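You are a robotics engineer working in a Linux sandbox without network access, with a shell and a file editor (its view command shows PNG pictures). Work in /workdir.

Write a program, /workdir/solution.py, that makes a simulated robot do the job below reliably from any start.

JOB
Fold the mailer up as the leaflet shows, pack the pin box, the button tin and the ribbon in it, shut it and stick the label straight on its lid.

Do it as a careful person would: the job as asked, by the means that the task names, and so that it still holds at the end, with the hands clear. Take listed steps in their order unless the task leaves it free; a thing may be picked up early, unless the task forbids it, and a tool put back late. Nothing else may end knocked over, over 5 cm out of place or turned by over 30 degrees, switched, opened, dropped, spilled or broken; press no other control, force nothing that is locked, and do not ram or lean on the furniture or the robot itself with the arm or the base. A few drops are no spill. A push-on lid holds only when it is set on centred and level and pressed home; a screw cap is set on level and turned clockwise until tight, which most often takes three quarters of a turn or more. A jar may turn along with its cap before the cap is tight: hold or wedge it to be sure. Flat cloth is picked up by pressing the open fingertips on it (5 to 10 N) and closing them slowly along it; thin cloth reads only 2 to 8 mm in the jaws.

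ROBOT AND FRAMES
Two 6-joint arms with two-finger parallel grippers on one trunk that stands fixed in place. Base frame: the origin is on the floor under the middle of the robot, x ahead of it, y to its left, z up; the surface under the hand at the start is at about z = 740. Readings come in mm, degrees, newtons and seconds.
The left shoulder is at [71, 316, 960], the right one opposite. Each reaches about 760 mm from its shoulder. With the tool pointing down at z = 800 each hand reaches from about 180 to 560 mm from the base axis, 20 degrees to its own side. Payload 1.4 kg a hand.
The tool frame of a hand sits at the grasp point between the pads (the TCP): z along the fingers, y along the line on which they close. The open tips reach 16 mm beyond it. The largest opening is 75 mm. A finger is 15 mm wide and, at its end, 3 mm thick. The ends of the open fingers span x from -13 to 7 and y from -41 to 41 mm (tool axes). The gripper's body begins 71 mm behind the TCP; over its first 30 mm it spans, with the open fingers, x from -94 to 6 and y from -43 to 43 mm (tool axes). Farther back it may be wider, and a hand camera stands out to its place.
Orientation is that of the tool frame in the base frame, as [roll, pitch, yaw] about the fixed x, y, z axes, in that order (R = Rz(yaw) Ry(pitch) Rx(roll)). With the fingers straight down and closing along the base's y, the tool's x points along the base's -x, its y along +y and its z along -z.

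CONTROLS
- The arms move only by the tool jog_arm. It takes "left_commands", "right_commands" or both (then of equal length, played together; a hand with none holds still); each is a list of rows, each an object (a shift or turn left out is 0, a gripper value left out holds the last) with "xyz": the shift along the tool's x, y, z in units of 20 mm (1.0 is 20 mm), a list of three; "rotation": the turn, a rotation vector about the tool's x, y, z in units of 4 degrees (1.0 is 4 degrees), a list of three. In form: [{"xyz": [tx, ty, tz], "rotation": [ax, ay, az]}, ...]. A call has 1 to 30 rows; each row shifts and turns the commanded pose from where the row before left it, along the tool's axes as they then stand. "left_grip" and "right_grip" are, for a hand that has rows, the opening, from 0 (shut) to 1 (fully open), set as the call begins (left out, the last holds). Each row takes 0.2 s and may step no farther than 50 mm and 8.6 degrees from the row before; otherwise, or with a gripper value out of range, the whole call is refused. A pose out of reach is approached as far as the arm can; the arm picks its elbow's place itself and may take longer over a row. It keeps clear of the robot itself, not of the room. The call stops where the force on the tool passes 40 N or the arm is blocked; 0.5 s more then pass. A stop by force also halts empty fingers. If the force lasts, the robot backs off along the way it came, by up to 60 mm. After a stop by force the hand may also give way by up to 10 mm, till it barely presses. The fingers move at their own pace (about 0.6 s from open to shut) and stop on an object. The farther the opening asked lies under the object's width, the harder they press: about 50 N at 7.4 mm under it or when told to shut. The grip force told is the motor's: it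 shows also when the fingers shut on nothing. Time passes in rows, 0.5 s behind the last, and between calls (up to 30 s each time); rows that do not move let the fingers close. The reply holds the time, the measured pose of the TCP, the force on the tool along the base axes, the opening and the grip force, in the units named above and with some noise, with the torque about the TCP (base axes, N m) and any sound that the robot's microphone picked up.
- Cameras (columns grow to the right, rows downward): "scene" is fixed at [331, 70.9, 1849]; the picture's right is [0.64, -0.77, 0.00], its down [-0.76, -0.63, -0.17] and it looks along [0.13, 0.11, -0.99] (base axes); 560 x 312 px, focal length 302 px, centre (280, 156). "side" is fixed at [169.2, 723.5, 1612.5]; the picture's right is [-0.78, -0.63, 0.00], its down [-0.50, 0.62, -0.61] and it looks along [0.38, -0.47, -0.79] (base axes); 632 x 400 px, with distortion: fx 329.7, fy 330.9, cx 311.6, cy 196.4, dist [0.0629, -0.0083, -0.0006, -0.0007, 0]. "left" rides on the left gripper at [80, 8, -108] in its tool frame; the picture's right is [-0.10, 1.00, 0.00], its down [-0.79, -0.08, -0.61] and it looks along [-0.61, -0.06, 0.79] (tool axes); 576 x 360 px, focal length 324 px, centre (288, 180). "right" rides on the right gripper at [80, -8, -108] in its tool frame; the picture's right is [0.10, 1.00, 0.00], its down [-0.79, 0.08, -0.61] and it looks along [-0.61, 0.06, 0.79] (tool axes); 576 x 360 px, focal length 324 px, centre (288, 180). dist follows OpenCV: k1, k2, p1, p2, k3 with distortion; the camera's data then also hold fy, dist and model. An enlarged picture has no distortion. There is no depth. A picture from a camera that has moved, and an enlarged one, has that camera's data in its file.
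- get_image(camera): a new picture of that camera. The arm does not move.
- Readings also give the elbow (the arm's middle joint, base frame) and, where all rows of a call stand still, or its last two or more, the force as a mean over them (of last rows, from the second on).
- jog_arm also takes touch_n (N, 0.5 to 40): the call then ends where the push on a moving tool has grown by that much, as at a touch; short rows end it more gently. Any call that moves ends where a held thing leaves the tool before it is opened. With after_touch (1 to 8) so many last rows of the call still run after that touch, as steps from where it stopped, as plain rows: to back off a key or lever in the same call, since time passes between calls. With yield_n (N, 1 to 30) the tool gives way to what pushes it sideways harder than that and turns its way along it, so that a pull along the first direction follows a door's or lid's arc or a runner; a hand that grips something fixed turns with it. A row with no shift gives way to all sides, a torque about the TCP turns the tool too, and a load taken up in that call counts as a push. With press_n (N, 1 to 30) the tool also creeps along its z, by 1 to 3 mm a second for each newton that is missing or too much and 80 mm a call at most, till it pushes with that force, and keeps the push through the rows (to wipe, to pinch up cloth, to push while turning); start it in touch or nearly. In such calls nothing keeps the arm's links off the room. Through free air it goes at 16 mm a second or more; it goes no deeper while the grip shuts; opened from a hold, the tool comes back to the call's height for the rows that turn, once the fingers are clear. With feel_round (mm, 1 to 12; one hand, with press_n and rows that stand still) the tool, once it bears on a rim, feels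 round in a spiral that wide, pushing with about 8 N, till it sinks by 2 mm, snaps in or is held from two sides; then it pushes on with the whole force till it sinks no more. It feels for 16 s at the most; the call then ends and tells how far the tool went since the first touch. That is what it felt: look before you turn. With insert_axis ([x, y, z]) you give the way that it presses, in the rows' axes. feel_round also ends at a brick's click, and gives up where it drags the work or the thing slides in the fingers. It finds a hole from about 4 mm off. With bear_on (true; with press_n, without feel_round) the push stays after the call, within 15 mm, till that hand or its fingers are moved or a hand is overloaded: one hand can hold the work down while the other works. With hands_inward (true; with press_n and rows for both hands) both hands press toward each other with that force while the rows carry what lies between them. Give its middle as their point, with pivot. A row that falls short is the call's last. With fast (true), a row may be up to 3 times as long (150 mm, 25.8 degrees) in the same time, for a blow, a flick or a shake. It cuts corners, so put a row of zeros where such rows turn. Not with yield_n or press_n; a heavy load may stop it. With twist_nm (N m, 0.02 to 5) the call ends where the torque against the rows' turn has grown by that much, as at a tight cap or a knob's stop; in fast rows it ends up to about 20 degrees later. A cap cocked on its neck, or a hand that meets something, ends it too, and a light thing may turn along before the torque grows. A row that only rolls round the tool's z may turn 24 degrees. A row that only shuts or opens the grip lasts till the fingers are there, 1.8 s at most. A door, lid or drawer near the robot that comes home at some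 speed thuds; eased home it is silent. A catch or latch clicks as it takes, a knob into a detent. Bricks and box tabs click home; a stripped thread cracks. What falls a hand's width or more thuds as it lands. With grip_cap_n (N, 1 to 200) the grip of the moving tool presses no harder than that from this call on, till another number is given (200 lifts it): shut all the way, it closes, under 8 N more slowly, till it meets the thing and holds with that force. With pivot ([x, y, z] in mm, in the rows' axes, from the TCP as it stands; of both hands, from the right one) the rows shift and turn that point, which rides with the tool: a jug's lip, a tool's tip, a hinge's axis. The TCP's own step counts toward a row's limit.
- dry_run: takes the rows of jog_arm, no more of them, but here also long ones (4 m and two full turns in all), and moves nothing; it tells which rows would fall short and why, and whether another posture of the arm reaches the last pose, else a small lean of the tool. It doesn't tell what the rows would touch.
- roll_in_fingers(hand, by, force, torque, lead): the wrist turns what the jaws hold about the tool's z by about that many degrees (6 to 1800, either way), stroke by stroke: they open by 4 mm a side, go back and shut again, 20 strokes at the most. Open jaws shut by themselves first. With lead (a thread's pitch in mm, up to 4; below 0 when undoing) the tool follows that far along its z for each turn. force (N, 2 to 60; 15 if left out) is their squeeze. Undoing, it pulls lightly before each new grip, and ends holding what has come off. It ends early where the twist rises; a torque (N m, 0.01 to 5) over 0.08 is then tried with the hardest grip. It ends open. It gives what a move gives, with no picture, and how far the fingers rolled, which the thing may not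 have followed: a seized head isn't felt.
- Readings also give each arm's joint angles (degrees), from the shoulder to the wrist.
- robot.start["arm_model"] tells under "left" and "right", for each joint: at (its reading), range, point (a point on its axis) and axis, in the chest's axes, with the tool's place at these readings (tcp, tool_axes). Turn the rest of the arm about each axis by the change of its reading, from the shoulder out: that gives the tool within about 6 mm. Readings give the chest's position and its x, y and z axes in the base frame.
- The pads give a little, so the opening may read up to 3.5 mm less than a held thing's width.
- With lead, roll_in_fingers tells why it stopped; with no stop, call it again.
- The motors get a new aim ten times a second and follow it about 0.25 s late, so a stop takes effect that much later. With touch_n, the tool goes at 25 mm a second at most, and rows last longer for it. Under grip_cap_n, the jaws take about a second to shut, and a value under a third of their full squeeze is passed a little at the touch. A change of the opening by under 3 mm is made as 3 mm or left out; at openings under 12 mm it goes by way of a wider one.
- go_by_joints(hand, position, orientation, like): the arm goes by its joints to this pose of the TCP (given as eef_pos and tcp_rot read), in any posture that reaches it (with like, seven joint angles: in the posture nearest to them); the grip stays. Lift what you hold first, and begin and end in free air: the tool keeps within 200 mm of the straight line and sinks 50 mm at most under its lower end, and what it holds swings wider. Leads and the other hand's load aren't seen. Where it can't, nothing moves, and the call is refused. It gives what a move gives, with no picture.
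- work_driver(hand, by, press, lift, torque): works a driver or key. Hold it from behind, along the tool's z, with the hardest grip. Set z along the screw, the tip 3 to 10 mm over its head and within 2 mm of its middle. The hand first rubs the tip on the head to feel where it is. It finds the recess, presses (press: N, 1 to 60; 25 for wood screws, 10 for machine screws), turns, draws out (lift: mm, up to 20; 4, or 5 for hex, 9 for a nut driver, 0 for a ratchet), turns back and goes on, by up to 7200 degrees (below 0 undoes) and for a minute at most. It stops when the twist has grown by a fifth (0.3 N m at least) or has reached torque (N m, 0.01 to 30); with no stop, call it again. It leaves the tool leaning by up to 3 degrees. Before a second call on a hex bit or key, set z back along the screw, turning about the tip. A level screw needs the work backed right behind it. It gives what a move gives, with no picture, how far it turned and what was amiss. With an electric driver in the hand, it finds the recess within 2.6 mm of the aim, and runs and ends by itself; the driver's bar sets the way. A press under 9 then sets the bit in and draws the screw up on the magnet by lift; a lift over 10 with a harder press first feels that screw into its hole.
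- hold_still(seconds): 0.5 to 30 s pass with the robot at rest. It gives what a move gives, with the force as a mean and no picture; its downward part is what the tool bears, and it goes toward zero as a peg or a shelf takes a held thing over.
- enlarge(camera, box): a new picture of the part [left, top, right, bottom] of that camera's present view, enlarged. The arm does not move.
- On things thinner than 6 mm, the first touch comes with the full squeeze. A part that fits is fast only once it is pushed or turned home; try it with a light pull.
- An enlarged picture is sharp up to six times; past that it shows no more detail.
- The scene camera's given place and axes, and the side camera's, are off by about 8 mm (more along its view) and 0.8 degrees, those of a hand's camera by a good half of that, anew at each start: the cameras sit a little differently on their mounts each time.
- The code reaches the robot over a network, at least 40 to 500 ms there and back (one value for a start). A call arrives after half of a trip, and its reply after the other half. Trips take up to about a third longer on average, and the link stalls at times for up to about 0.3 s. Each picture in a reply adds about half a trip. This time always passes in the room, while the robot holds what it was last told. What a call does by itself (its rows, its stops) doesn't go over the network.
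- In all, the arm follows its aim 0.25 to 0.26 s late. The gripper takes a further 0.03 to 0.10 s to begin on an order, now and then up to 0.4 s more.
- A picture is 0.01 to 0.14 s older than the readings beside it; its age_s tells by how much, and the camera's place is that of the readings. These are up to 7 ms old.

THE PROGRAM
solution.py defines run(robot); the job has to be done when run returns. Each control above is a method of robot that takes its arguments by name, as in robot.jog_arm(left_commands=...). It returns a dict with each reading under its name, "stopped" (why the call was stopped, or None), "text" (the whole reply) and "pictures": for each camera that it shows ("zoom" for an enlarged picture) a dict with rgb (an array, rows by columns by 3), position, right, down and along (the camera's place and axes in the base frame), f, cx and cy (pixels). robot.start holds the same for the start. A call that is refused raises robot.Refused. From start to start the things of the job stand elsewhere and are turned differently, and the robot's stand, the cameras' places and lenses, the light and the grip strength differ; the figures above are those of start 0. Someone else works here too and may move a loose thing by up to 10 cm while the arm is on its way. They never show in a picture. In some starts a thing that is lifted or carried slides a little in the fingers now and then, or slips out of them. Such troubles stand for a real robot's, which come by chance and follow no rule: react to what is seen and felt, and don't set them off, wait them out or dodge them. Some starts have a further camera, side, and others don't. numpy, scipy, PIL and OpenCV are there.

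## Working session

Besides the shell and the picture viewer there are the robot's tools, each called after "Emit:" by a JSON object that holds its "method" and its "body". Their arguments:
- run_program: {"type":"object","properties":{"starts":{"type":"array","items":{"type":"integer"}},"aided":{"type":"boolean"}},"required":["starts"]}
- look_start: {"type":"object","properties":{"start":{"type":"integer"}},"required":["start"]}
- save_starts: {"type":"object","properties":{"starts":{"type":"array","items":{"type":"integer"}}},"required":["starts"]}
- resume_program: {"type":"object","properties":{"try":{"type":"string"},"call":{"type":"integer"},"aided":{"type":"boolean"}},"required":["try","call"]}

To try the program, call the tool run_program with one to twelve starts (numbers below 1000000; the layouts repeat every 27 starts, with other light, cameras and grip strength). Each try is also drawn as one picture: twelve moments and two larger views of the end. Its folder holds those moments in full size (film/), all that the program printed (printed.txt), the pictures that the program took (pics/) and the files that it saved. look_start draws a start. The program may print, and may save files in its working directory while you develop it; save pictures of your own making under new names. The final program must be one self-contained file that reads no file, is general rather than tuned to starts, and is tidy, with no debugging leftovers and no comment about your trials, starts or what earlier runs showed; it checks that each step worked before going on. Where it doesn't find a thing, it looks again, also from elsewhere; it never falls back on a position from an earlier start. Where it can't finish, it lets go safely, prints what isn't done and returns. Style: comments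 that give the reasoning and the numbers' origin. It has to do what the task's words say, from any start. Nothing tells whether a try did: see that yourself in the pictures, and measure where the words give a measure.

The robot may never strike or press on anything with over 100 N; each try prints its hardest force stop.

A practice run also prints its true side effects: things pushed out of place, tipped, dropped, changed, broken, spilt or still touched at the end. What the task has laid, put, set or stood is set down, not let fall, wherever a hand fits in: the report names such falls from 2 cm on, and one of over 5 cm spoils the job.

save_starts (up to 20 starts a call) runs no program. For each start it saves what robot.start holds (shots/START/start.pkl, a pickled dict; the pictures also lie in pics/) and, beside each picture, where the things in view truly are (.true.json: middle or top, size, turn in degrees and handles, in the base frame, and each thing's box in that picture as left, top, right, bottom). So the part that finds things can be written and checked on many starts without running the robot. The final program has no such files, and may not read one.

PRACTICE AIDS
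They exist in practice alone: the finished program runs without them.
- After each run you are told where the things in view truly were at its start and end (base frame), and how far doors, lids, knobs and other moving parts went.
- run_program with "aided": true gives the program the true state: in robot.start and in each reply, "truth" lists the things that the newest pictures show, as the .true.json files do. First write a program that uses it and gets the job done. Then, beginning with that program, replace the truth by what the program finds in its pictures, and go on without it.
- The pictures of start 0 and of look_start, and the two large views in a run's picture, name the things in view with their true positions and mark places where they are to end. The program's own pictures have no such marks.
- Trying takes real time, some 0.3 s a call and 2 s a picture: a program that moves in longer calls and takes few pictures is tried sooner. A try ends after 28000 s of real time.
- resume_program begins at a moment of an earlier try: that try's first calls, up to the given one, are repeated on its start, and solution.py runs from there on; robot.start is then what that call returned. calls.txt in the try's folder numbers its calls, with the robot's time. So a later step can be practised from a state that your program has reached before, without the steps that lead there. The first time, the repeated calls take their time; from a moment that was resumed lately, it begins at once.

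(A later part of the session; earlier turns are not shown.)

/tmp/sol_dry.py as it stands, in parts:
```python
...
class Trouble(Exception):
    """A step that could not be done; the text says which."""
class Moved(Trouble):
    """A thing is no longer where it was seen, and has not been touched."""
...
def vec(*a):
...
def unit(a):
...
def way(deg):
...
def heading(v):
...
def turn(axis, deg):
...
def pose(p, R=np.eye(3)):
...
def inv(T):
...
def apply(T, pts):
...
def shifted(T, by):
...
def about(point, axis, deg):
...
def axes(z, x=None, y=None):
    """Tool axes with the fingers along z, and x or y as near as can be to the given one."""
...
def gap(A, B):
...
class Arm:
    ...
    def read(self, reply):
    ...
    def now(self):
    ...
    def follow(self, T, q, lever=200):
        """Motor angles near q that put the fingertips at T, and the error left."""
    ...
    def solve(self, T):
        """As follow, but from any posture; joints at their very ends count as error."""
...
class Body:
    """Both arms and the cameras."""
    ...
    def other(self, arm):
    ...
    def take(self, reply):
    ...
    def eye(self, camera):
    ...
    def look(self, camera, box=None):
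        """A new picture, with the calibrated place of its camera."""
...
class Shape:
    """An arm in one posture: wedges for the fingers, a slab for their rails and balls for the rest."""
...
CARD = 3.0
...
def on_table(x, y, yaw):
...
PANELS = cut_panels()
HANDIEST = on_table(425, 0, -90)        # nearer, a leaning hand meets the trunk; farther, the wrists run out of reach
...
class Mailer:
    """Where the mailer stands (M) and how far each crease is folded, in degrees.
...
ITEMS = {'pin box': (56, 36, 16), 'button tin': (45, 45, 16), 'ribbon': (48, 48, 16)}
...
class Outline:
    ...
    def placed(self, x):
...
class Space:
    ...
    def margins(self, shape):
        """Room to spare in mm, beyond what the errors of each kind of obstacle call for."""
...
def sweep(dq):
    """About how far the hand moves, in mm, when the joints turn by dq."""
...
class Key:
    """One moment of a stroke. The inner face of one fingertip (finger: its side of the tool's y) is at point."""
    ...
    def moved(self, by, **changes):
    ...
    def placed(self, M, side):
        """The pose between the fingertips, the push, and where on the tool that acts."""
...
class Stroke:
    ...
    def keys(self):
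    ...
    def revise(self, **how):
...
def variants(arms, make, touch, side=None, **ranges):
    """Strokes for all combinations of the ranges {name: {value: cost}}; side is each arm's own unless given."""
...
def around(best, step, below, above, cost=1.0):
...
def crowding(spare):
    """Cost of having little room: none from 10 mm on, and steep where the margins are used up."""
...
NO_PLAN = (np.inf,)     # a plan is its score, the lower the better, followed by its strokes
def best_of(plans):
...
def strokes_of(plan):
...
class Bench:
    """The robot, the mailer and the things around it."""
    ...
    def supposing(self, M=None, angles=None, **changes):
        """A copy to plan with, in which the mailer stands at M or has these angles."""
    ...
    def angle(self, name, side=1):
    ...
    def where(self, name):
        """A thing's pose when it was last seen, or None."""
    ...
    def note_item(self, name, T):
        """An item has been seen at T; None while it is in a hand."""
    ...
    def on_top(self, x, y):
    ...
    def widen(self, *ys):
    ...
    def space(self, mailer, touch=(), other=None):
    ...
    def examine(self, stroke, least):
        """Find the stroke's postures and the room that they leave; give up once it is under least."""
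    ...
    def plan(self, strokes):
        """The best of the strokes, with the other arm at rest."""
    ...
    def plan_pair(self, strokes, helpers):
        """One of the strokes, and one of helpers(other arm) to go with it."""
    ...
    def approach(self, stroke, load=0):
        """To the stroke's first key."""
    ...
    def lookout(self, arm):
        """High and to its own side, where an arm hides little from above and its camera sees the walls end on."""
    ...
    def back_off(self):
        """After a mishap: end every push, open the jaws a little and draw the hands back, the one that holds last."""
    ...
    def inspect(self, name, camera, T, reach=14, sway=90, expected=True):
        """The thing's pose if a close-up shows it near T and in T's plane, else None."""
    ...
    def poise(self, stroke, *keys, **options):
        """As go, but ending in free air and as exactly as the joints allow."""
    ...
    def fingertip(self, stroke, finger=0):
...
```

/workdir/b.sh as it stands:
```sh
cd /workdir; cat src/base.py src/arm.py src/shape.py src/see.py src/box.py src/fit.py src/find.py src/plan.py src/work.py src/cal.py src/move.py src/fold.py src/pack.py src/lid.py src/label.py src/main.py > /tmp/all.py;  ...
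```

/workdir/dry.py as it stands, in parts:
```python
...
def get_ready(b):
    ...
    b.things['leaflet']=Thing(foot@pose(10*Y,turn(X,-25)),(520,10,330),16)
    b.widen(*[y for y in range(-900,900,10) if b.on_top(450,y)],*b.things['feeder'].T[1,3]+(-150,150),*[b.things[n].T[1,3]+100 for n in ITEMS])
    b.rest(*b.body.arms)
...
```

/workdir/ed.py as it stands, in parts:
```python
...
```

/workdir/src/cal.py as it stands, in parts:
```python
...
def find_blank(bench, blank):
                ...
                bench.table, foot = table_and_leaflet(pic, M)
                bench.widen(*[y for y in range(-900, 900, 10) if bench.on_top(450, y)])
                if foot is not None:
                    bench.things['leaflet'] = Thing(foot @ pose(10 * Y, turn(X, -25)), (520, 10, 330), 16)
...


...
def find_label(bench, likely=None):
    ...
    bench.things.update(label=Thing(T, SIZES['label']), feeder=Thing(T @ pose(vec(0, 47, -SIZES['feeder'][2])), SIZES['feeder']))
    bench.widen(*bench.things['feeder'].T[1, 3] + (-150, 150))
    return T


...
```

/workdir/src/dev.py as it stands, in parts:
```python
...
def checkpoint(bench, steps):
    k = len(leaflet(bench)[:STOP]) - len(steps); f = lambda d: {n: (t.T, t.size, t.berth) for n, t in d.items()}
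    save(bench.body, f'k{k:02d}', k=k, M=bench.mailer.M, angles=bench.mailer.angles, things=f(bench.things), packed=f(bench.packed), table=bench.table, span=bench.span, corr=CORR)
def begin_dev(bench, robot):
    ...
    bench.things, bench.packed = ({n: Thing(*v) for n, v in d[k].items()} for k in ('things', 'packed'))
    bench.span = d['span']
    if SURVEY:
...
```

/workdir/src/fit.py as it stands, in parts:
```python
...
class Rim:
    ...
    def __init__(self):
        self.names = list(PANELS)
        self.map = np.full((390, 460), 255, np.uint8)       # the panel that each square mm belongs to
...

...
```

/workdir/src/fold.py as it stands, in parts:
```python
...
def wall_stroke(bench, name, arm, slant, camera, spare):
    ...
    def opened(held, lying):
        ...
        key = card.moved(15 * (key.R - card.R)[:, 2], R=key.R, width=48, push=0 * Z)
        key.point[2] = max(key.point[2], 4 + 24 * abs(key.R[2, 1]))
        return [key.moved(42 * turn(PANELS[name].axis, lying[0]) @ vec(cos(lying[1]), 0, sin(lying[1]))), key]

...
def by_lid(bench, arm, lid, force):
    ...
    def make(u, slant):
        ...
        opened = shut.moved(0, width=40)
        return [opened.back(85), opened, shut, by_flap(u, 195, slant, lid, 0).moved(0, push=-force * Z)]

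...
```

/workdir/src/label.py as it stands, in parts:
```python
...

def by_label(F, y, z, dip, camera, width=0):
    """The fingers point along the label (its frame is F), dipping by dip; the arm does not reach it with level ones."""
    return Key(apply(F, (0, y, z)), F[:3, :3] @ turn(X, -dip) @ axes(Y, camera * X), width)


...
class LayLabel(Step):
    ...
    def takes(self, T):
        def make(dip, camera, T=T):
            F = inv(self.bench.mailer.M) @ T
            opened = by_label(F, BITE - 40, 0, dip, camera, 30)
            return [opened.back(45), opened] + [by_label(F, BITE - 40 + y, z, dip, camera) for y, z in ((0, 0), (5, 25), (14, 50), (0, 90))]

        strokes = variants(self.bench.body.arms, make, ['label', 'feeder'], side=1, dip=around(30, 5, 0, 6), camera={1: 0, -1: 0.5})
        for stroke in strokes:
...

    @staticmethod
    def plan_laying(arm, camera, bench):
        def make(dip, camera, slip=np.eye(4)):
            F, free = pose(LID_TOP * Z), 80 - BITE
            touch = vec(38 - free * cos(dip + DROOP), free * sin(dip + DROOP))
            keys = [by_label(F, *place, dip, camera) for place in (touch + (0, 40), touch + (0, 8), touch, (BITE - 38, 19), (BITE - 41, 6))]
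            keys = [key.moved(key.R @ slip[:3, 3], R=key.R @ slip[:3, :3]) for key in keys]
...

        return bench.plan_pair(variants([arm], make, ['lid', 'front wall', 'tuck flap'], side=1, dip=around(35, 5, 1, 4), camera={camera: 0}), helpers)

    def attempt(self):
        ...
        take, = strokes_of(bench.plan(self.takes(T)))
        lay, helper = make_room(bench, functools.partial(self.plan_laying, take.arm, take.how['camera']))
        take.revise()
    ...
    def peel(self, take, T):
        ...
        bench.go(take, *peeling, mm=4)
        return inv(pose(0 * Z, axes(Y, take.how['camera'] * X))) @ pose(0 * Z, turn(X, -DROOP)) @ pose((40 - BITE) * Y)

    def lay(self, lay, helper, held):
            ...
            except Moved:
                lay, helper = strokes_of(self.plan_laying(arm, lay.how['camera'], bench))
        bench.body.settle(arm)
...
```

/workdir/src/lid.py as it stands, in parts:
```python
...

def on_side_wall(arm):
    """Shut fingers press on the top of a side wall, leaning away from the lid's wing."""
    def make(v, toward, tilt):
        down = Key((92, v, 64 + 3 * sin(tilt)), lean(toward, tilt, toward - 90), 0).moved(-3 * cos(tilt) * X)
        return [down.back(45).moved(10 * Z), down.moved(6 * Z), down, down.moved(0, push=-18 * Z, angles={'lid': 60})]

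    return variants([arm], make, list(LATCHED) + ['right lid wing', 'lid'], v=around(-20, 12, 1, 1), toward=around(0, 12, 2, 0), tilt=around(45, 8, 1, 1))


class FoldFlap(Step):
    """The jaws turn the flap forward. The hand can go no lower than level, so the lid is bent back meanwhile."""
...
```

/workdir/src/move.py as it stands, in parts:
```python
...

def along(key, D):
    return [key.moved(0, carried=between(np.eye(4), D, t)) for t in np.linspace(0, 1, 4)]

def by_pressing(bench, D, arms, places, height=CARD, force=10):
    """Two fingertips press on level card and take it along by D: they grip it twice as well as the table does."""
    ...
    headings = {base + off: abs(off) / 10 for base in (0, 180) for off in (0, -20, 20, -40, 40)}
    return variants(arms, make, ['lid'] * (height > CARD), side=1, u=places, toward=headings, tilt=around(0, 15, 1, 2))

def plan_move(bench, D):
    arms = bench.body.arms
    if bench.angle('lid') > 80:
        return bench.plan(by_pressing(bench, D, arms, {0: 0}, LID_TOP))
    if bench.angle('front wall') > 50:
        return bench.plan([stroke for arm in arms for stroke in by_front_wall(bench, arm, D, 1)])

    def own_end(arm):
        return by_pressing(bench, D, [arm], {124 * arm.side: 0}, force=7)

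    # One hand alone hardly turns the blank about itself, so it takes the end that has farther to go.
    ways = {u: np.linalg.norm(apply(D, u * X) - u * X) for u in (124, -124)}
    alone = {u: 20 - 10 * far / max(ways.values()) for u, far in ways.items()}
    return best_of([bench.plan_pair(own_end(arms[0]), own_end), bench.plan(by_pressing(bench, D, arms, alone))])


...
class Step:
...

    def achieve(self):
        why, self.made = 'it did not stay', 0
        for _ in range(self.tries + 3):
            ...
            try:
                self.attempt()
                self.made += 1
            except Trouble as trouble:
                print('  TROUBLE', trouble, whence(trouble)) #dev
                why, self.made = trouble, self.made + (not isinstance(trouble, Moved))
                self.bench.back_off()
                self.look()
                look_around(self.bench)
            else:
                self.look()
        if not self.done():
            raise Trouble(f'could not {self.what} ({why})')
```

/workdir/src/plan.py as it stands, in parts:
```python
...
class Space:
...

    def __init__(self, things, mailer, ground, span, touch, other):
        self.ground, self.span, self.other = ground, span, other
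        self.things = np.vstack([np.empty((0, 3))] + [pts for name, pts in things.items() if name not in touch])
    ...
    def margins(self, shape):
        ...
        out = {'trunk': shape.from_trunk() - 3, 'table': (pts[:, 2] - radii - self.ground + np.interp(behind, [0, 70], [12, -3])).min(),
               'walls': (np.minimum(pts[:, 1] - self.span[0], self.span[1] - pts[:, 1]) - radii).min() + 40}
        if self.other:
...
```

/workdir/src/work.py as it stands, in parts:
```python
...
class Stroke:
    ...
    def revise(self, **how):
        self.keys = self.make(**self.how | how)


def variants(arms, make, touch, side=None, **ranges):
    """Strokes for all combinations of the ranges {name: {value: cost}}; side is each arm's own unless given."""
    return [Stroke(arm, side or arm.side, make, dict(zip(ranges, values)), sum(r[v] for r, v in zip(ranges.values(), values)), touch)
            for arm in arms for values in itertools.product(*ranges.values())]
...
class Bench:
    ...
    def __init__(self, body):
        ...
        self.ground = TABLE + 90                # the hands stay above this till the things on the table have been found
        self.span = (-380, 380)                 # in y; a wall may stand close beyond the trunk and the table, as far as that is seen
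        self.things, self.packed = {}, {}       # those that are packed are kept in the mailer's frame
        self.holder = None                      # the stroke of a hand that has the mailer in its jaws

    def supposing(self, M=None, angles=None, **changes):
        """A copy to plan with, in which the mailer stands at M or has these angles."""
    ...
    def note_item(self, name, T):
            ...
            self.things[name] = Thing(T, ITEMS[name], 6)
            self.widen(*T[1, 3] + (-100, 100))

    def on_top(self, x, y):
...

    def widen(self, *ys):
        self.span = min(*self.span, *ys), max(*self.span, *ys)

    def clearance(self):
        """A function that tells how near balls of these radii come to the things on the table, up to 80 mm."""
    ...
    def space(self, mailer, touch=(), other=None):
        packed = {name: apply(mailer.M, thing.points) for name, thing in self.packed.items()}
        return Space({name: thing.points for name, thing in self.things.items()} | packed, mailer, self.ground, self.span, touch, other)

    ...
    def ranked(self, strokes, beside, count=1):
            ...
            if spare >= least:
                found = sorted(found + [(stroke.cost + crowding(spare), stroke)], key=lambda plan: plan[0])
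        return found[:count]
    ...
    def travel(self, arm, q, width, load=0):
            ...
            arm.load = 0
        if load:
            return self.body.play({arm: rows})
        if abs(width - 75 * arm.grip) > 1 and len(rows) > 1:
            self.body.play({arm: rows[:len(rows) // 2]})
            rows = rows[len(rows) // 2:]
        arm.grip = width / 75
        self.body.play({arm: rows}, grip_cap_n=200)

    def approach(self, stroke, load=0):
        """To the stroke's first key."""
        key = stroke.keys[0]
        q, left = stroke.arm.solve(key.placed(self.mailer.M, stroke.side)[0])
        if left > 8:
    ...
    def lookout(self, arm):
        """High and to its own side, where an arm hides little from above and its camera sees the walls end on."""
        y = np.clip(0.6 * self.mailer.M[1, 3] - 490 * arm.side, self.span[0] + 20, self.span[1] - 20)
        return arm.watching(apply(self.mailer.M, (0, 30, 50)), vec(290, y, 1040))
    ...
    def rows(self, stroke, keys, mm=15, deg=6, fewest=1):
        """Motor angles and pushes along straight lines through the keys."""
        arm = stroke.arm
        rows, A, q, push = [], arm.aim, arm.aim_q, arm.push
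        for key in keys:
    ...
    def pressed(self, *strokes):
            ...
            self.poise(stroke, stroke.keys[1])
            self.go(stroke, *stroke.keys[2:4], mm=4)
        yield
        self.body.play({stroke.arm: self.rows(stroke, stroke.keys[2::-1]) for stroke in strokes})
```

```bash
cd /workdir && cat src/shape.py && cat off.py t20.py | head -60
```

```text
# ---------------------------------------------------------------------------------------------- room that an arm takes
# Measured from pictures of one hand taken by the other. Tool axes, from the fingertips, in mm.

FINGER_BACK = vec(0, 24, 44, 55, 68)        # distance behind the tip,
FINGER_HEEL = vec(-6, -26, -48, -62, -94)   # where its sloping edge lies there (the straight one is at x = 6),
FINGER_THICK = vec(3, 6.5, 12, 16, 22)      # and how thick it is
PALM = 79                                   # the fingers' carriers bridge the jaws this far behind the tips
PLATE = np.array([[x, y, z] for x in (-94, -44, 6) for y in (-43, 0, 43) for z in (-87, -104)])
LENS = vec(85, 0, -133)
AXLE = vec(-44, 0, -133)                    # the last joint's axis, where the camera's stalk sits on it
WRIST = vec(-44, 0, -182)


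def outside(*beyond):
    """Distance from a solid, given how far points lie beyond each of its faces; below zero inside."""
    b = np.array(beyond)
    return np.sqrt((np.maximum(b, 0) ** 2).sum(0)) + np.minimum(b.max(0), 0)


class Shape:
    """An arm in one posture: wedges for the fingers, a slab for their rails and balls for the rest."""

    def __init__(self, arm, q, width):
        T, _, joint = arm.chain.joints(q + arm.bend(q))
        joint = apply(arm.base, joint)
        self.T, self.width, self.shoulder = arm.base @ T @ pose(TIP * Z), width, joint[0]
        lens, axle, wrist = apply(self.T, [LENS - 8 * arm.side * Y, AXLE, WRIST])
        runs = [(lens, lens, 1, 17), (axle, lens, 8, 7), (axle, wrist, 3, 33), (joint[4], 1.35 * joint[4] - 0.35 * wrist, 2, 39),
                (joint[3], joint[3], 1, 44), (joint[3], joint[2], 7, 36), (joint[2], joint[1], 5, 42)]
        runs += [(self.T[:3, 3], apply(self.T, arm.load * Z), 3, 30)] if arm.load else []
        self.balls = np.vstack([np.linspace(a, b, n) for a, b, n, _ in runs])
        self.radii = np.concatenate([np.full(n, r) for _, _, n, r in runs])

    def corners(self):
        fingers = [np.c_[x + 0 * FINGER_BACK, s * (self.width / 2 + FINGER_THICK), -FINGER_BACK] for x in (FINGER_HEEL, 6) for s in (1, -1)]
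        return apply(self.T, np.vstack(fingers + [PLATE]))

    def from_fingers(self, pts):
        x, y, z = apply(inv(self.T), pts).T
        y = np.abs(y) - self.width / 2
        return outside(np.maximum(-y, y - np.interp(-z, FINGER_BACK, FINGER_THICK)), np.maximum(z, -87 - z),
                       np.maximum(x - 6, 0.65 * (np.interp(-z, FINGER_BACK, FINGER_HEEL) - x)))

    def from_rest(self, pts):
        x, y, z = apply(inv(self.T), pts).T
        balls = np.sqrt(np.maximum((pts ** 2).sum(1)[:, None] + (self.balls ** 2).sum(1) - 2 * pts @ self.balls.T, 0)) - self.radii
        return np.minimum(outside(np.abs(x + 44) - 50, np.abs(y) - 43, np.abs(z + 95.5) - 8.5), balls.min(1))

    def points(self):
        corners = self.corners()
        return np.vstack([corners, self.balls]), np.r_[np.zeros(len(corners)), self.radii]

    def from_arm(self, other):
        return min((np.minimum(a.from_fingers(pts), a.from_rest(pts)) - radii).min()
                   for a, (pts, radii) in ((self, other.points()), (other, self.points())))

    def from_trunk(self):
        """From the trunk's front and top, as dry runs tell them, and with the hand from the arm's own base."""
        pts, radii = self.points()
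        base = outside(np.linalg.norm((pts - self.shoulder)[:, :2], axis=1) - 70, pts[:, 2] - 1030) - radii
        return min((outside(pts[:, 0] - 170, pts[:, 2] - 865) - radii).min(), base[:-12].min())

    def hides(self, point, eye):
        sight = np.linspace(point, eye, 60)
        return min(self.from_fingers(sight).min(), self.from_rest(sight).min()) < 45
import os; os.environ['OMP_NUM_THREADS']='1'
from lib import *
import sys
class R0: Refused=Exception
def bench_of(path, things=False):
    d=pickle.load(open('/workdir/runs/'+path,'rb')); R0.start=d['start']
    body,d=load(R0,'/workdir/runs/'+path); b=Bench(body); b.ground=TABLE; b.span=d['span']; b.table=d['table']
    b.mailer=Mailer(d['M'],d['angles'])
    if things: b.things,b.packed=({n: Thing(*v) for n, v in d[k].items()} for k in ('things', 'packed'))
    return b
def show(b, strokes, n=4):
    out=[]
    for s in strokes:
        sp=b.examine(s,-60); out.append((s.cost+crowding(sp),s))
    for c,s in sorted(out,key=lambda x:x[0])[:n]: note(f'{c:.1f}',s)
def spy(step, b, n=3):
    def pp(self, strokes, helpers):
        show(self,strokes,n); show(self,helpers(self.body.other(strokes[0].arm)),n); return NO_PLAN
    old=Bench.plan_pair; Bench.plan_pair=pp
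    try: step.plan(b)
    finally: Bench.plan_pair=old
    p=step.plan(b); print('PAIR',round(p[0],1)); note('',*p[1:])
def at_survey(run, n, things=True):
    import glob
    ks=[(pickle.load(open(f,'rb'))['n'],f) for f in glob.glob(f'/workdir/runs/{run}/k*.pkl')]
    b=bench_of(run+'/'+os.path.basename(max(k for k in ks if k[0]<=n+1)[1]),things)
    d=pickle.load(open(f'/workdir/runs/{run}/v{n:04d}.pkl','rb')); b.mailer=Mailer(*d['found']); b.true=Mailer(*d['true']); return b
def J6(arm,q):
    T,ax,pt=arm.chain.joints(q); return np.c_[cross(ax,T[:3,3]-pt)/1000,ax]
import sys
sys.argv=sys.argv[:1]
exec(open('dry.py').read().split("if __name__")[0])
def bench_for(i):
    f=Fake(i); b=Bench(Body(Counting(f))); get_ready(b); return b
```

```bash
cd /workdir && cat > e1.py <<'EOF'
from ed import sub
sub('plan', "ground, span, touch, other):\n        self.ground, self.span, self.other = ground, span, other", "ground, wall, touch, other):\n        self.ground, self.wall, self.other = ground, wall, other",
 "'walls': (np.minimum(pts[:, 1] - self.span[0], self.span[1] - pts[:, 1]) - radii).min() + 40}", "'wall': (pts[:, 1] - radii).min() - self.wall + 10}")
sub('work', "        self.span = (-380, 380)                 # in y; a wall may stand close beyond the trunk and the table, as far as that is seen\n",
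 "        self.wall = -380                        # in y; the room's wall is close on the right, but beyond the trunk and the table\n",
 "            self.widen(*T[1, 3] + (-100, 100))\n", "",
 "    def widen(self, *ys):\n        self.span = min(*self.span, *ys), max(*self.span, *ys)\n\n", "",
 "self.ground, self.span, touch", "self.ground, self.wall, touch",
 "y = np.clip(0.6 * self.mailer.M[1, 3] - 490 * arm.side, self.span[0] + 20, self.span[1] - 20)", "y = max(0.6 * self.mailer.M[1, 3] - 490 * arm.side, self.wall + 50)",
 "        self.holder = None                      # the stroke of a hand that has the mailer in its jaws\n",
 "        self.holder = None                      # the stroke of a hand that has the mailer in its jaws\n        self.latest, self.failed = None, []     # the stroke under way, and those that came to grief\n",
 "[(stroke.cost + crowding(spare), stroke)]", "[(stroke.cost + crowding(spare) + 6 * sum(map(stroke.like, self.failed)), stroke)]",
 '''        self.keys = self.make(**self.how | how)
''', '''        self.keys = self.make(**self.how | how)

    def like(self, other):
        A, B = (stroke.keys[1].placed(np.eye(4), stroke.side)[0] for stroke in (self, other))
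        return self.arm is other.arm and np.less(gap(A, B), (9, 5)).all()
''',
 '''        key = stroke.keys[0]
        q, left = stroke.arm.solve''', '''        key, self.latest = stroke.keys[0], stroke
        q, left = stroke.arm.solve''',
 '''        arm = stroke.arm
        rows, A, q, push''', '''        arm, self.latest = stroke.arm, stroke
        rows, A, q, push''',
 '''        if load:
            return self.body.play({arm: rows})
        if abs(width - 75 * arm.grip) > 1 and len(rows) > 1:
            self.body.play({arm: rows[:len(rows) // 2]})
            rows = rows[len(rows) // 2:]
        arm.grip = width / 75
        self.body.play({arm: rows}, grip_cap_n=200)
''', '''        start, first = arm.aim_q, len(rows) if load else len(rows) // 2 * (abs(width - 75 * arm.grip) > 1)
        try:
            self.body.play({arm: rows[:first]})
            if not load:
                arm.grip = width / 75
                self.body.play({arm: rows[first:]}, grip_cap_n=200)
        except Trouble:     # it met something unseen, so only the way that it came is known to be clear
            reached = np.argmin([sweep(row - arm.q) for row in rows])
            self.body.play({arm: rows[:reached][::-1] + [start]})
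            raise
''',
 '''            self.go(stroke, *stroke.keys[2:4], mm=4)
        yield
''', '''            # By degrees: fingertips that slip off an edge under the whole force hit the table hard.
            touch, press = stroke.keys[2:4]
            for share in (0.3, 0.6, 1):
                self.go(stroke, *[touch] * (share < 0.5), press.moved(0, push=share * press.push), mm=4)
                if self.fingertip(stroke)[2] < touch.point[2] - 7:
                    raise Trouble(f'the {stroke.arm.name} fingertips found no hold')
            peek(self, f'holds {touch.point}', stroke) #dev
        yield
''')
sub('cal', "                bench.widen(*[y for y in range(-900, 900, 10) if bench.on_top(450, y)])\n",
 "                bench.wall = next(y for y in range(-900, 0, 10) if y >= bench.wall or bench.on_top(450, y) and bench.on_top(550, y))\n",
 "    bench.widen(*bench.things['feeder'].T[1, 3] + (-150, 150))\n", "    bench.wall = min(bench.wall, bench.where('feeder')[1, 3] - 210)         # it has elbow room on either side\n")
sub('move', '''            try:
                self.attempt()
                self.made += 1
            except Trouble as trouble:
                print('  TROUBLE', trouble, whence(trouble)) #dev
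                why, self.made = trouble, self.made + (not isinstance(trouble, Moved))
                self.bench.back_off()
                self.look()
                look_around(self.bench)
            else:
                self.look()
''', '''            try:
                self.attempt()
                self.look()
                self.made += 1
            except Trouble as trouble:
                print('  TROUBLE', trouble, whence(trouble)) #dev
                why = trouble
                if not isinstance(trouble, Moved):
                    self.made += 1
                    self.bench.failed += filter(None, [self.bench.latest])
                self.recover()
            self.bench.latest = None
''', '''    def achieve(self):
''', '''    def recover(self):
        for last in (False, True):
            try:
                self.bench.back_off()
                self.look()
                return look_around(self.bench)
            except Trouble:
                if last:
                    raise

    def achieve(self):
''',
'''    arms = bench.body.arms
    if bench.angle('lid') > 80:
        return bench.plan(by_pressing(bench, D, arms, {0: 0}, LID_TOP))
    if bench.angle('front wall') > 50:
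        return bench.plan([stroke for arm in arms for stroke in by_front_wall(bench, arm, D, 1)])

    def own_end(arm):
        return by_pressing(bench, D, [arm], {124 * arm.side: 0}, force=7)

    # One hand alone hardly turns the blank about itself, so it takes the end that has farther to go.
    ways = {u: np.linalg.norm(apply(D, u * X) - u * X) for u in (124, -124)}
    alone = {u: 20 - 10 * far / max(ways.values()) for u, far in ways.items()}
    return best_of([bench.plan_pair(own_end(arms[0]), own_end), bench.plan(by_pressing(bench, D, arms, alone))])
''', '''    arms, shut = bench.body.arms, bench.angle('lid') > 80
    if bench.angle('front wall') > 50 and not shut:
        return bench.plan([stroke for arm in arms for stroke in by_front_wall(bench, arm, D, 1)])
    end, height = (64, LID_TOP) if shut else (124, CARD)

    def own_end(arm):
        return by_pressing(bench, D, [arm], {end * arm.side: 0}, height, 7)

    # One hand alone hardly turns the mailer about itself, so it takes the end that has farther to go.
    ways = {u: np.linalg.norm(apply(D, u * X) - u * X) for u in (end, -end)}
    alone = {u: 20 - 10 * far / max(ways.values()) for u, far in ways.items()}
    return best_of([bench.plan_pair(own_end(arms[0]), own_end), bench.plan(by_pressing(bench, D, arms, alone, height, 10))])
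''', "places, height=CARD, force=10):", "places, height, force):",
"    return variants(arms, make, ['lid'] * (height > CARD), side=1, u=places, toward=headings, tilt=around(0, 15, 1, 2))",
"    tilts = around(30, 15, 2, 1) if height > CARD else around(0, 15, 1, 2)      # on the lid, two hands have to lean apart\n    return variants(arms, make, ['lid'] * (height > CARD), side=1, u=places, toward=headings, tilt=tilts)")
sub('fold', "key.point[2] = max(key.point[2], 4 + 24 * abs(key.R[2, 1]))", "key.point[2] = max(key.point[2], np.clip(0.35 * card.point[2], 1.5, 8) + np.abs(key.R[2, :2]) @ (6, 27))")
sub('lid', "down = Key((92, v,", "down = Key((91, v,", "push=-18 * Z, angles={'lid': 60}", "push=-17 * Z, angles={'lid': 60}", "toward=around(0, 12, 2, 0), tilt=around(45, 8, 1, 1))", "toward=around(-24, 12, 0, 2), tilt=around(45, 8, 1, 1))",
 '''leaning away from the lid's wing."""''', '''leaning away from the lid's wing. Their edge lies aslant, as that top is narrow."""''')
sub('dev', "span=bench.span", "span=(bench.wall,)", "bench.span = d['span']", "bench.wall = d['span'][0]")
sub('dry1.py', "b.span=d['span']", "b.wall=d['span'][0]"); sub('off.py', "b.span=d['span']", "b.wall=d['span'][0]")
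sub('dry.py', "    b.widen(*[y for y in range(-900,900,10) if b.on_top(450,y)],*b.things['feeder'].T[1,3]+(-150,150),*[b.things[n].T[1,3]+100 for n in ITEMS])", "    b.wall=min(next(y for y in range(-900, 0, 10) if y >= b.wall or b.on_top(450, y) and b.on_top(550, y)), b.where('feeder')[1,3]-210)")
EOF
PYTHONPATH=. python3 e1.py && sh b.sh && cat > t30.py <<'EOF'
exec(open('/workdir/t20.py').read())
for i in range(27):
    b=bench_for(i); a=b.body.right; q=b.lookout(a)
    m=b.space(b.mailer).margins(Shape(a,q,75))
    b.mailer=Mailer(on_table(425,-150,-90)); m2=b.space(b.mailer).margins(Shape(a,b.lookout(a),75))
    print(i, round(b.wall), round(b.where('feeder')[1,3]), round(m['wall']), round(m2['wall']), end=' | ')
EOF
python3 t30.py
```

```text
0 -450 -211 32 14 | 1 -484 -274 34 24 | 2 -580 -288 104 34 | 3 -380 -142 34 -16 | 4 -490 -280 48 28 | 5 -410 -166 34 -12 | 6 -574 -364 34 34 | 7 -380 -108 30 -24 | 8 -560 -349 83 34 | 9 -460 -216 35 12 | 10 -600 -390 105 43 | 11 -380 -37 30 -25 | 12 -705 -495 205 143 | 13 -544 -334 53 35 | 14 -460 -224 34 5 | 15 -490 -258 34 27 | 16 -470 -205 42 13 | 17 -572 -362 34 34 | 18 -530 -279 34 35 | 19 -459 -249 34 14 | 20 -380 -146 33 -24 | 21 -584 -374 108 34 | 22 -588 -378 59 34 | 23 -452 -242 34 12 | 24 -500 -190 57 34 | 25 -600 -319 130 42 | 26 -630 -420 152 69 | 
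```

```bash
cd /workdir && cat > e2.py <<'EOF'
from ed import sub
sub('pack', "{'pin box': (50, -1), 'button tin': (-47, -4), 'ribbon': (-2, 18)}", "{'pin box': (51, -1), 'button tin': (-2, 19), 'ribbon': (-46, -7)}",
'''            inside = self.name in bench.packed
            T = bench.packed[self.name].T if inside else inv(bench.mailer.M) @ self.bench.where(self.name)
            key = clasp(T[:3, 3], heading(T[:, 0]) + turned, tilt, self.size[turned % 180 == 0], inside * T[0, 3] / 4)
            opened, out = key.moved(0, width=min(75, key.width + (11 if inside else 24))), out_of_mailer(key) if inside else 45 * Z
            return [opened.moved(out), opened.moved(0.5 * out), opened, key, key.moved(out)]
''', '''            T = inv(bench.mailer.M) @ self.bench.where(self.name)
            key = clasp(T[:3, 3], heading(T[:, 0]) + turned, tilt, self.size[turned % 180 == 0])
            opened = key.moved(0, width=min(75, key.width + 24))
            return [opened.moved(45 * Z), opened.moved(22 * Z), opened, key, key.moved(45 * Z)]
''',
'''        def taken(place):
            return any(np.hypot(*thing.T[:2, 3] - place) < 22 for name, thing in self.bench.packed.items() if name != self.name)

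''', '',
"self.size[2] * taken(place)", "self.size[2] * self.taken(place)", "12 * taken(place)", "12 * self.taken(place)",
'''    def picks(self''', '''    def taken(self, place):
        return any(np.hypot(*thing.T[:2, 3] - place) < 22 for name, thing in self.bench.packed.items() if name != self.name)

    def picks(self''',
'''    def attempt(self):
        def direct''', '''    def plan_tidying(self, bench):
        """No finger fits between a wall and an item that is too near it, so shut ones press on its top and draw it along."""
        start = bench.packed[self.name].T[:2, 3]
        shift = min((slot - start for slot in SLOTS.values()), key=lambda shift: np.hypot(*shift) + 100 * self.taken(start + shift))
        ahead = unit((*shift, 0.1))

        def make(tilt, roll):
            top, roll = vec(*start, CARD + self.size[2] - 2) + 9 * self.round * ahead, roll + start[0] / 4
            on_it = clasp(top, -90 - roll / 3, tilt_inside(start[1] + shift[1] / 2) + tilt, 0, roll)
            drawing, there = on_it.moved(0, push=1.8 * ahead - 4 * Z), on_it.moved((*shift, 8))
            return [on_it.moved(out_of_mailer(on_it)), on_it.moved(8 * Z), on_it.moved(0, push=-4 * Z), drawing, *[drawing.moved((*shift, 0))] * 2,
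                    there.moved(-8 * Z, push=-2 * Z), there, there.moved(out_of_mailer(on_it))]

        strokes = variants(bench.body.arms, make, list(ITEMS), side=1, tilt=around(0, 5, 2, 1, 0.3), roll=around(0, 5, 1, 1))
        return bench.plan_pair(strokes, functools.partial(by_front_wall, bench))

    def tidy(self, stroke, holder):
        self.tidied += 1
        with self.bench.gripped(holder):
            self.bench.approach(stroke)
            self.bench.poise(stroke, stroke.keys[1])
            self.bench.go(stroke, *stroke.keys[2:], mm=5)
        self.likely = {self.name: self.bench.mailer.M @ shifted(self.bench.packed[self.name].T, stroke.keys[4].point - stroke.keys[3].point)}

    def attempt(self):
        def direct''',
'''        self.tidied += self.name in bench.packed
''', '''        if self.name in bench.packed:
            return self.tidy(*make_room(bench, self.plan_tidying))
''',
'''        if self.name not in bench.packed:
            seen = bench.inspect(self.name, arm.name, T, 10, 12)
            if seen is None:
                raise Moved(f'the {self.name} was moved')
            # From so low the camera judges well what lies across its view, but not how far off it is.
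            across = unit(arm.now[:3, 1] * vec(1, 1, 0))
            T = shifted(T, across * ((seen - T)[:3, 3] @ across))
            bench.note_item(self.name, T)
            pick.revise()
''', '''        seen = bench.inspect(self.name, arm.name, T, 10, 12)
        if seen is None:
            raise Moved(f'the {self.name} was moved')
        # From so low the camera judges well what lies across its view, but not how far off it is.
        across = unit(arm.now[:3, 1] * vec(1, 1, 0))
        T = shifted(T, across * ((seen - T)[:3, 3] @ across))
        bench.note_item(self.name, T)
        pick.revise()
''', "self.tidied >= 2", "self.tidied >= 3")
EOF
PYTHONPATH=. python3 e2.py && sh b.sh && ls runs/090_start299/ | tr '\n' ' ' | cut -c1-1500; grep -n "SAVED k1[3-9]\|SAVED k2" runs/090_start299/log.txt runs/090_start298/log.txt runs/090_start322/log.txt | cut -d/ -f2- | sed 's/log.txt//' | tr '\n' ' '
```

```text
calls.txt film film.png i0068.pkl i0070.pkl i0072.pkl i0074.pkl i0075.pkl i0165.pkl i0166.pkl i0167.pkl i0168.pkl i0316.pkl i0317.pkl i0318.pkl i0319.pkl i0366.pkl i0367.pkl i0368.pkl i0369.pkl i0632.pkl i0633.pkl i0634.pkl i0640.pkl i0673.pkl i0674.pkl i0677.pkl i0687.pkl i0718.pkl i0721.pkl i0725.pkl i0733.pkl i0768.pkl i0772.pkl i0776.pkl i0801.pkl i0805.pkl i0808.pkl i0809.pkl i0834.pkl i0838.pkl i0842.pkl i0843.pkl k00.pkl k01.pkl k02.pkl k03.pkl k04.pkl k05.pkl k06.pkl k07.pkl k08.pkl k09.pkl k10.pkl k11.pkl k12.pkl k13.pkl k14.pkl k15.pkl k16.pkl k17.pkl k18.pkl k19.pkl log.txt pics printed.txt solution.py v0080.pkl v0097.pkl v0100.pkl v0104.pkl v0118.pkl v0122.pkl v0139.pkl v0142.pkl v0146.pkl v0163.pkl v0172.pkl v0196.pkl v0200.pkl v0223.pkl v0227.pkl v0244.pkl v0249.pkl v0266.pkl v0270.pkl v0288.pkl v0293.pkl v0310.pkl v0314.pkl v0323.pkl v0336.pkl v0340.pkl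 v0364.pkl v0373.pkl v0405.pkl v0410.pkl v0436.pkl v0441.pkl v0471.pkl v0476.pkl v0504.pkl v0509.pkl v0536.pkl v0541.pkl v0581.pkl v0586.pkl v0630.pkl v0652.pkl v0672.pkl v0700.pkl v0717.pkl v0746.pkl v0765.pkl v0798.pkl v0831.pkl v0847.pkl v0878.pkl v0883.pkl v0915.pkl v0920.pkl v0948.pkl v0953.pkl v1020.pkl v1024.pkl v1052.pkl v1056.pkl v1085.pkl v1089.pkl v1116.pkl 
090_start299/:146:SAVED k13 call 631 090_start299/:160:SAVED k14 call 678 090_start299/:171:SAVED k15 call 726 090_start299/:182:SAVED k16 call 777 090_start299/:207:SAVED k17 call 879 090_start299/:214:SAVED k18 call 916 090_start299/:221:SAVED k19 call 949 090_start298/:177:SAVED k13 call 759 090_start298/:201:SAVED k14 call 858 090_start298/:212:SAVED k15 call 907 090_start298/:223:SAVED k16 call 955 090_start298/:248:SAVED k17 call 1080 090_start298/:260:SAVED k18 call 1140 090_start298/:267:SAVED k19 call 1174 090_start298/:312:SAVED k20 call 1388 090_start322/:206:SAVED k13 call 800 090_start322/:248:SAVED k14 call 956 090_start322/:259:SAVED k15 call 1003 090_start322/:270:SAVED k16 call 1052 090_start322/:310:SAVED k17 call 1226 090_start322/:317:SAVED k18 call 1258 090_start322/:324:SAVED k19 call 1292 090_start322/:340:SAVED k20 call 1368 
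```

```bash
cd /workdir && cat > t31.py <<'EOF'
exec(open('/workdir/dry1.py').read())
import glob
def last_v(run,n): return max(k for k in [int(f[-8:-4]) for f in glob.glob(f'/workdir/runs/{run}/v*.pkl')] if k<=n)
b=state('090_start299',798)
st=Pack(b,'button tin'); print({k:v.T[:2,3] for k,v in b.packed.items()}); p=st.plan_tidying(b); note(round(p[0],1),*p[1:])
for run,n in (('090_start298',1388),('090_start322',1368)):
    b=state(run,last_v(run,n)); print(run,b.mailer.M[:2,3],heading(b.mailer.M[:,0]))
    st=LayLabel(b,''); T=b.where('label'); print(T[:2,3],heading(T[:,0]))
    for cam in (1,-1):
        p=b.plan([s for s in st.takes(T) if s.how['camera']==cam]); note(round(p[0],1),*p[1:])
        if p[1:]:
            for bb in (b,b.supposing(HANDIEST,things={})):
                r=st.plan_laying(p[1].arm,cam,bb); print(round(r[0],1)); note('',*r[1:])
EOF
python3 t31.py
```

```text
{'ribbon': array([-1.4,  7.4]), 'pin box': array([50.4, -8.5]), 'button tin': array([-54.5,  -9.7])}
090_start298 [485.4 142.1] -99.3458833971286
[ 437.8 -292.5] -70.76028769865667
  * 4.2 right 1 {dip: 45, camera: 1} 
inf
1.3
  *  right 1 {dip: 35, camera: 1} 
  *  left -1 {toward: 20, tilt: 38, roll: -40} arm:9
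  * 0.5 right 1 {dip: 30, camera: -1} 
inf
inf
090_start322 [427.7  82.4] -89.64604138990197
[ 329.9 -337.5] -68.03873817178527
  * 6.6 right 1 {dip: 50, camera: -1} 
inf
inf
```

```bash
cd /workdir && cat >> dry1.py <<'EOF'
def last_v(run,n): return max(k for k in [int(f[-8:-4]) for f in glob.glob(f'/workdir/runs/{run}/v*.pkl')] if k<=n)
def show(b, strokes, n=3):
    out=[(s.cost+crowding(b.examine(s,-60)),s) for s in strokes]
    for c,s in sorted(out,key=lambda x:x[0])[:n]: note(f'{c:.1f}',s)
def spy(plan, b, n=2):
    def pp(self, strokes, helpers):
        for a in {s.arm for s in strokes}: show(self,[s for s in strokes if s.arm is a],n); show(self,helpers(self.body.other(a)),1)
        return NO_PLAN
    old=Bench.plan_pair; Bench.plan_pair=pp
    try: plan(b)
    finally: Bench.plan_pair=old
    p=plan(b); print('PAIR',round(p[0],1)); note('',*p[1:])
def qs(b,s):
    q=None
    for k in s.keys:
        T=k.placed(b.mailer.M,s.side)[0]; q,l=s.arm.solve(T) if q is None else s.arm.follow(T,q); print(q.round(),round(l))
EOF
cat > t31.py <<'EOF'
exec(open('/workdir/dry1.py').read())
b=state('090_start299',798)
st=Pack(b,'button tin'); spy(st.plan_tidying,b)
for run,n in (('090_start322',1368),):
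    b=state(run,last_v(run,n)); print(b.body.right.chain.lo,b.body.right.chain.hi)
    st=LayLabel(b,''); T=b.where('label')
    ss=[s for s in st.takes(T) if s.how['camera']==1 and s.arm.name=='right']; show(b,ss); qs(b,ss[4])
    bb=b.supposing(HANDIEST,things={})
    spy(functools.partial(st.plan_laying,b.body.right,-1),bb)
EOF
python3 t31.py
```

```text
  * 2.5 right 1 {tilt: 0, roll: 0} card:4
  * 2.7 right 1 {tilt: 0, roll: 5} card:6
  * 1.6 left -1 {u: 45, tilt: 42} card:9
  * 2.5 left 1 {tilt: 0, roll: 0} card:4
  * 2.7 left 1 {tilt: 0, roll: 5} card:6
  * 1.5 right 1 {u: 45, tilt: 42} card:9
PAIR inf
[-148.  -88.    2.  -88.    2. -118.] [173. 118. 175.  88. 178. 118.]
  * 150.2 right 1 {dip: 60, camera: 1} reach:-57 trunk:2
  * 177.6 right 1 {dip: 55, camera: 1} reach:-69
  * 203.6 right 1 {dip: 50, camera: 1} reach:-81
[ -18.  -44.  171.   20.   70. -117.] 27
[ -16.  -20.  174.   -7.   69. -117.] 14
[ -16.  -20.  174.   -7.   69. -117.] 14
[ -16.  -29.  169.    6.   68. -117.] 12
[ -15.  -32.  164.   15.   68. -117.] 9
[ -16.  -42.  157.   31.   68. -117.] 14
  * 172.1 right 1 {dip: 35, camera: -1} reach:-70
  * 200.3 right 1 {dip: 40, camera: -1} reach:-81
  * 1.0 left -1 {toward: 20, tilt: 38, roll: -40} 
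PAIR inf
```

```bash
cd /workdir && cat > e3.py <<'EOF'
from ed import sub
sub('pack', "return bench.plan_pair(strokes, functools.partial(by_front_wall, bench))", "return bench.plan_pair(strokes, functools.partial(on_side_wall, force=8))", "self.bench.gripped(holder)", "self.bench.pressed(holder)")
s=open('src/lid.py').read(); i=s.index('def on_side_wall'); j=s.index('class FoldFlap'); f=s[i:j]
open('src/lid.py','w').write(s[:i]+s[j:])
sub('move', "def along(key, D):", f.replace("(arm):","(arm, force=17):").replace("-17 * Z","-force * Z").replace("list(LATCHED) + ['right lid wing', 'lid']", "list(PANELS)")+"def along(key, D):")
sub('label', '''def by_label(F, y, z, dip, camera, width=0):
    """The fingers point along the label (its frame is F), dipping by dip; the arm does not reach it with level ones."""
    return Key(apply(F, (0, y, z)), F[:3, :3] @ turn(X, -dip) @ axes(Y, camera * X), width)
''', '''def by_label(F, y, z, dip, slant, width=0):
    """The fingers point along the label (its frame is F) but for a slant, and dip; the arm does not reach it with level ones."""
    return Key(apply(F, (0, y, z)), F[:3, :3] @ turn(X, -dip) @ axes(way(90 + slant), way(slant)), width)
''', "def make(dip, camera, T=T):", "def make(dip, slant, T=T):", "0, dip, camera, 30)", "0, dip, slant, 30)", "y, z, dip, camera) for", "y, z, dip, slant) for",
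"camera={1: 0, -1: 0.5})", "slant=around(0, 15, 2, 4, 1.5))", "def plan_laying(arm, camera, bench):\n        def make(dip, camera, slip", "def plan_laying(arm, slant, bench):\n        def make(dip, slant, slip",
"*place, dip, camera)", "*place, dip, slant)", "camera={camera: 0})", "slant={slant: 0})", "take.arm, take.how['camera'])", "take.arm, take.how['slant'])",
"inv(pose(0 * Z, axes(Y, take.how['camera'] * X))) @ pose(0 * Z, turn(X, -DROOP)) @", "pose(0 * Z, by_label(np.eye(4), 0, 0, -DROOP, take.how['slant']).R.T) @", "lay.how['camera']", "lay.how['slant']")
EOF
PYTHONPATH=. python3 e3.py && sh b.sh && cat > t31.py <<'EOF'
exec(open('/workdir/dry1.py').read())
b=state('090_start299',798)
st=Pack(b,'button tin'); p=st.plan_tidying(b); note(round(p[0],1),*p[1:])
b=state('090_start322',last_v('090_start322',1368)); st=LayLabel(b,''); bb=b.supposing(HANDIEST,things={})
p=b.plan(st.takes(b.where('label'))); note(round(p[0],1),*p[1:])
for arm in b.body.arms: print(arm.name,[(s,round(st.plan_laying(arm,s,bb)[0],1)) for s in range(-30,61,15)])
for i in range(27):
    f=Fake(i); b=Bench(Body(Counting(f))); get_ready(b); st=LayLabel(b,''); b.mailer=Mailer(b.mailer.M,bb.mailer.angles)
    p=b.plan(st.takes(b.where('label'))); print(i,round(p[0],1),*[(s.arm.name[0],*s.how.values()) for s in p[1:]],end=' | ')
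EOF
python3 t31.py
```

```text
  * 2.5 right 1 {tilt: 0, roll: 0} card:4
  * 2.5 left -1 {v: -20, toward: -24, tilt: 45} 
left [(-30, np.float64(5.7)), (-15, inf), (0, inf), (15, inf), (30, inf), (45, inf), (60, inf)]
right [(-30, inf), (-15, np.float64(3.2)), (0, 2.0), (15, 2.0), (30, 2.0), (45, 2.0), (60, np.float64(3.9))]
0 0.0 ('r', 30, 0) | 1 2.5 ('r', 40, 0) | 2 0.0 ('r', 30, 0) | 3 1.5 ('r', 30, -15) | 4 0.0 ('r', 30, 0) | 5 0.0 ('r', 30, 0) | 6 0.0 ('r', 30, 0) | 7 0.0 ('r', 30, 0) | 8 0.0 ('r', 30, 0) | 9 0.0 ('r', 30, 0) | 10 0.0 ('r', 30, 0) | 11 0.0 ('r', 30, 0) | 12 9.8 ('r', 50, -30) | 13 0.0 ('r', 30, 0) | 14 0.0 ('r', 30, 0) | 15 0.0 ('r', 30, 0) | 16 0.0 ('r', 30, 0) | 17 0.0 ('r', 30, 0) | 18 0.0 ('r', 30, 0) | 19 0.0 ('r', 30, 0) | 20 0.0 ('r', 30, 0) | 21 0.0 ('r', 30, 0) | 22 0.0 ('r', 30, 0) | 23 0.0 ('r', 30, 0) | 24 0.0 ('r', 30, 0) | 25 inf | 26 3.7 ('r', 30, -30) | 
```

```bash
cd /workdir && cat > t31.py <<'EOF'
exec(open('/workdir/dry1.py').read())
b=state('090_start322',last_v('090_start322',1368)); st=LayLabel(b,''); bb=b.supposing(HANDIEST,things={})
SL=range(-90,91,15); print('     ',' '.join(f'{s:4d}' for s in SL))
_v=variants
def variants(*a,**k):
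    if 'slant' in k and len(k['slant'])>1: k['slant']={s:0 for s in SL}
    return _v(*a,**k)
for cam in (1,-1):
    def by_label(F, y, z, dip, slant, width=0): return Key(apply(F, (0, y, z)), F[:3, :3] @ turn(X, -dip) @ axes(way(90 + slant), cam*way(slant)), width)
    for yaw in (-105,-90,-70): print(cam,yaw,' '.join(f'{st.plan_laying(bb.body.right,s,bb.supposing(on_table(425,0,yaw)))[0]:4.0f}' for s in SL))
    for i in (1,12,25,26):
        f=Fake(i); b=Bench(Body(Counting(f))); get_ready(b); s2=LayLabel(b,''); b.mailer=Mailer(b.mailer.M,bb.mailer.angles)
        print(f'L{i:3d} ',' '.join(f"{b.plan([s for s in s2.takes(b.where('label')) if s.how['slant']==sl and s.arm.side>0])[0]:4.0f}" for sl in SL), b.where('label')[:2,3], round(heading(b.where('label')[:,0])))
EOF
python3 t31.py
```

```text
       -90  -75  -60  -45  -30  -15    0   15   30   45   60   75   90
1 -105  inf  inf  inf  inf  inf  inf    6    4    4    4    6  inf  inf
1 -90  inf  inf  inf  inf  inf    3    2    2    2    2    4   11  inf
1 -70  inf  inf  inf  inf    6    1    1    1    1    1    1    6  inf
L  1   inf  inf    2    0    0    2    2  inf  inf  inf  inf  inf  inf [ 453. -290.] -70
L 12   inf   18    3    3    6  inf  inf  inf  inf  inf  inf  inf  inf [ 393. -500.] -84
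L 25   inf  inf  inf   11  inf  inf  inf  inf  inf  inf  inf  inf  inf [ 328. -337.] -68
L 26   inf  inf    0    0    0    4    8    6  inf  inf  inf  inf  inf [ 378. -409.] -104
-1 -105  inf  inf  inf  inf  inf  inf  inf  inf  inf  inf  inf  inf  inf
-1 -90  inf  inf  inf  inf  inf  inf  inf  inf    8  inf  inf  inf  inf
-1 -70  inf  inf  inf  inf  inf   13    1    1    5  inf  inf  inf  inf
L  1   inf  inf   15    2    3    1    0   12  inf  inf  inf  inf  inf [ 453. -290.] -70
L 12   inf    8    6    6    2    0    0    2  inf  inf  inf  inf  inf [ 393. -500.] -84
L 25   inf  inf  inf  inf  inf   10    6    1    8  inf  inf  inf  inf [ 328. -337.] -68
L 26   inf  inf  inf  inf    6    8    6    1    1   17  inf  inf  inf [ 378. -409.] -104
```

```bash
cd /workdir && cat > e4.py <<'EOF'
from ed import sub
sub('label', '''def by_label(F, y, z, dip, slant, width=0):
    """The fingers point along the label (its frame is F) but for a slant, and dip; the arm does not reach it with level ones."""
    return Key(apply(F, (0, y, z)), F[:3, :3] @ turn(X, -dip) @ axes(way(90 + slant), way(slant)), width)
''', '''def by_label(F, y, z, dip, grip, width=0):
    """The fingers point about along the label (its frame is F), and dip; the arm does not reach it with level ones."""
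    camera, slant = grip
    return Key(apply(F, (0, y, z)), F[:3, :3] @ turn(X, -dip) @ axes(way(90 + slant), camera * way(slant)), width)
''', "DROOP = 4               # degrees by which it hangs below the line of the fingers\n", """DROOP = 4               # degrees by which it hangs below the line of the fingers
GRIPS = {(camera, slant): abs(slant) / 10 + (camera < 0) for slant in (0, 15, -15, 30, -30) for camera in (1, -1)}      # with their costs
""",
"def takes(self, T):\n        def make(dip, slant, T=T):", "def plan_taking(self, T, grip):\n        def make(dip, grip, T=T):", "0, dip, slant, 30)", "0, dip, grip, 30)", "y, z, dip, slant) for", "y, z, dip, grip) for",
"slant=around(0, 15, 2, 4, 1.5))", "grip={grip: GRIPS[grip]})", "def plan_laying(arm, slant, bench):\n        def make(dip, slant, slip", "def plan_laying(arm, grip, bench):\n        def make(dip, grip, slip",
"*place, dip, slant)", "*place, dip, grip)", "slant={slant: 0})", "grip={grip: 0})", "take.arm, take.how['slant'])", "take.arm, take.how['grip'])",
"take.how['slant']).R.T", "take.how['grip']).R.T", "lay.how['slant']", "lay.how['grip']",
"        return strokes\n", "        return self.bench.plan(strokes)\n",
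'''        T = find_label(bench, bench.where('label'))
        take, = strokes_of(bench.plan(self.takes(T)))
''', '''        T, best = find_label(bench, bench.where('label')), NO_PLAN
        # The grip has to serve for laying too, with the mailer where it is or else turned to suit.
        places = {bench: 0} | {bench.supposing(HANDIEST @ about(0 * Z, Z, deg), things={}): EFFORT + deg / 10 for deg in (0, 20)}
        for grip in GRIPS:
            score, *takes = self.plan_taking(T, grip)
            if score < best[0]:
                best = best_of([best] + [(score + cost + self.plan_laying(takes[0].arm, grip, place)[0], *takes) for place, cost in places.items()])
        take, = strokes_of(best)
''')
EOF
PYTHONPATH=. python3 e4.py && sh b.sh && (python3 dry1.py 090_start322 1365 20 22 2>&1 || ls runs/090_start322/v13*) | cut -c1-150 | tail -30
```

```text
Traceback (most recent call last):
  File "/workdir/dry1.py", line 12, in <module>
    b=state(A[0],int(A[1]))
  File "/workdir/dry1.py", line 10, in state
    b.mailer=Mailer(*pickle.load(open(f'/workdir/runs/{run}/v{n:04d}.pkl','rb'))['found']); return b
                                 ~~~~^^^^^^^^^^^^^^^^^^^^^^^^^^^^^^^^^^^^^^^^^^
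FileNotFoundError: [Errno 2] No such file or directory: '/workdir/runs/090_start322/v1365.pkl'
runs/090_start322/v1367.pkl
runs/090_start322/v1374.pkl
runs/090_start322/v1388.pkl
runs/090_start322/v1392.pkl
```

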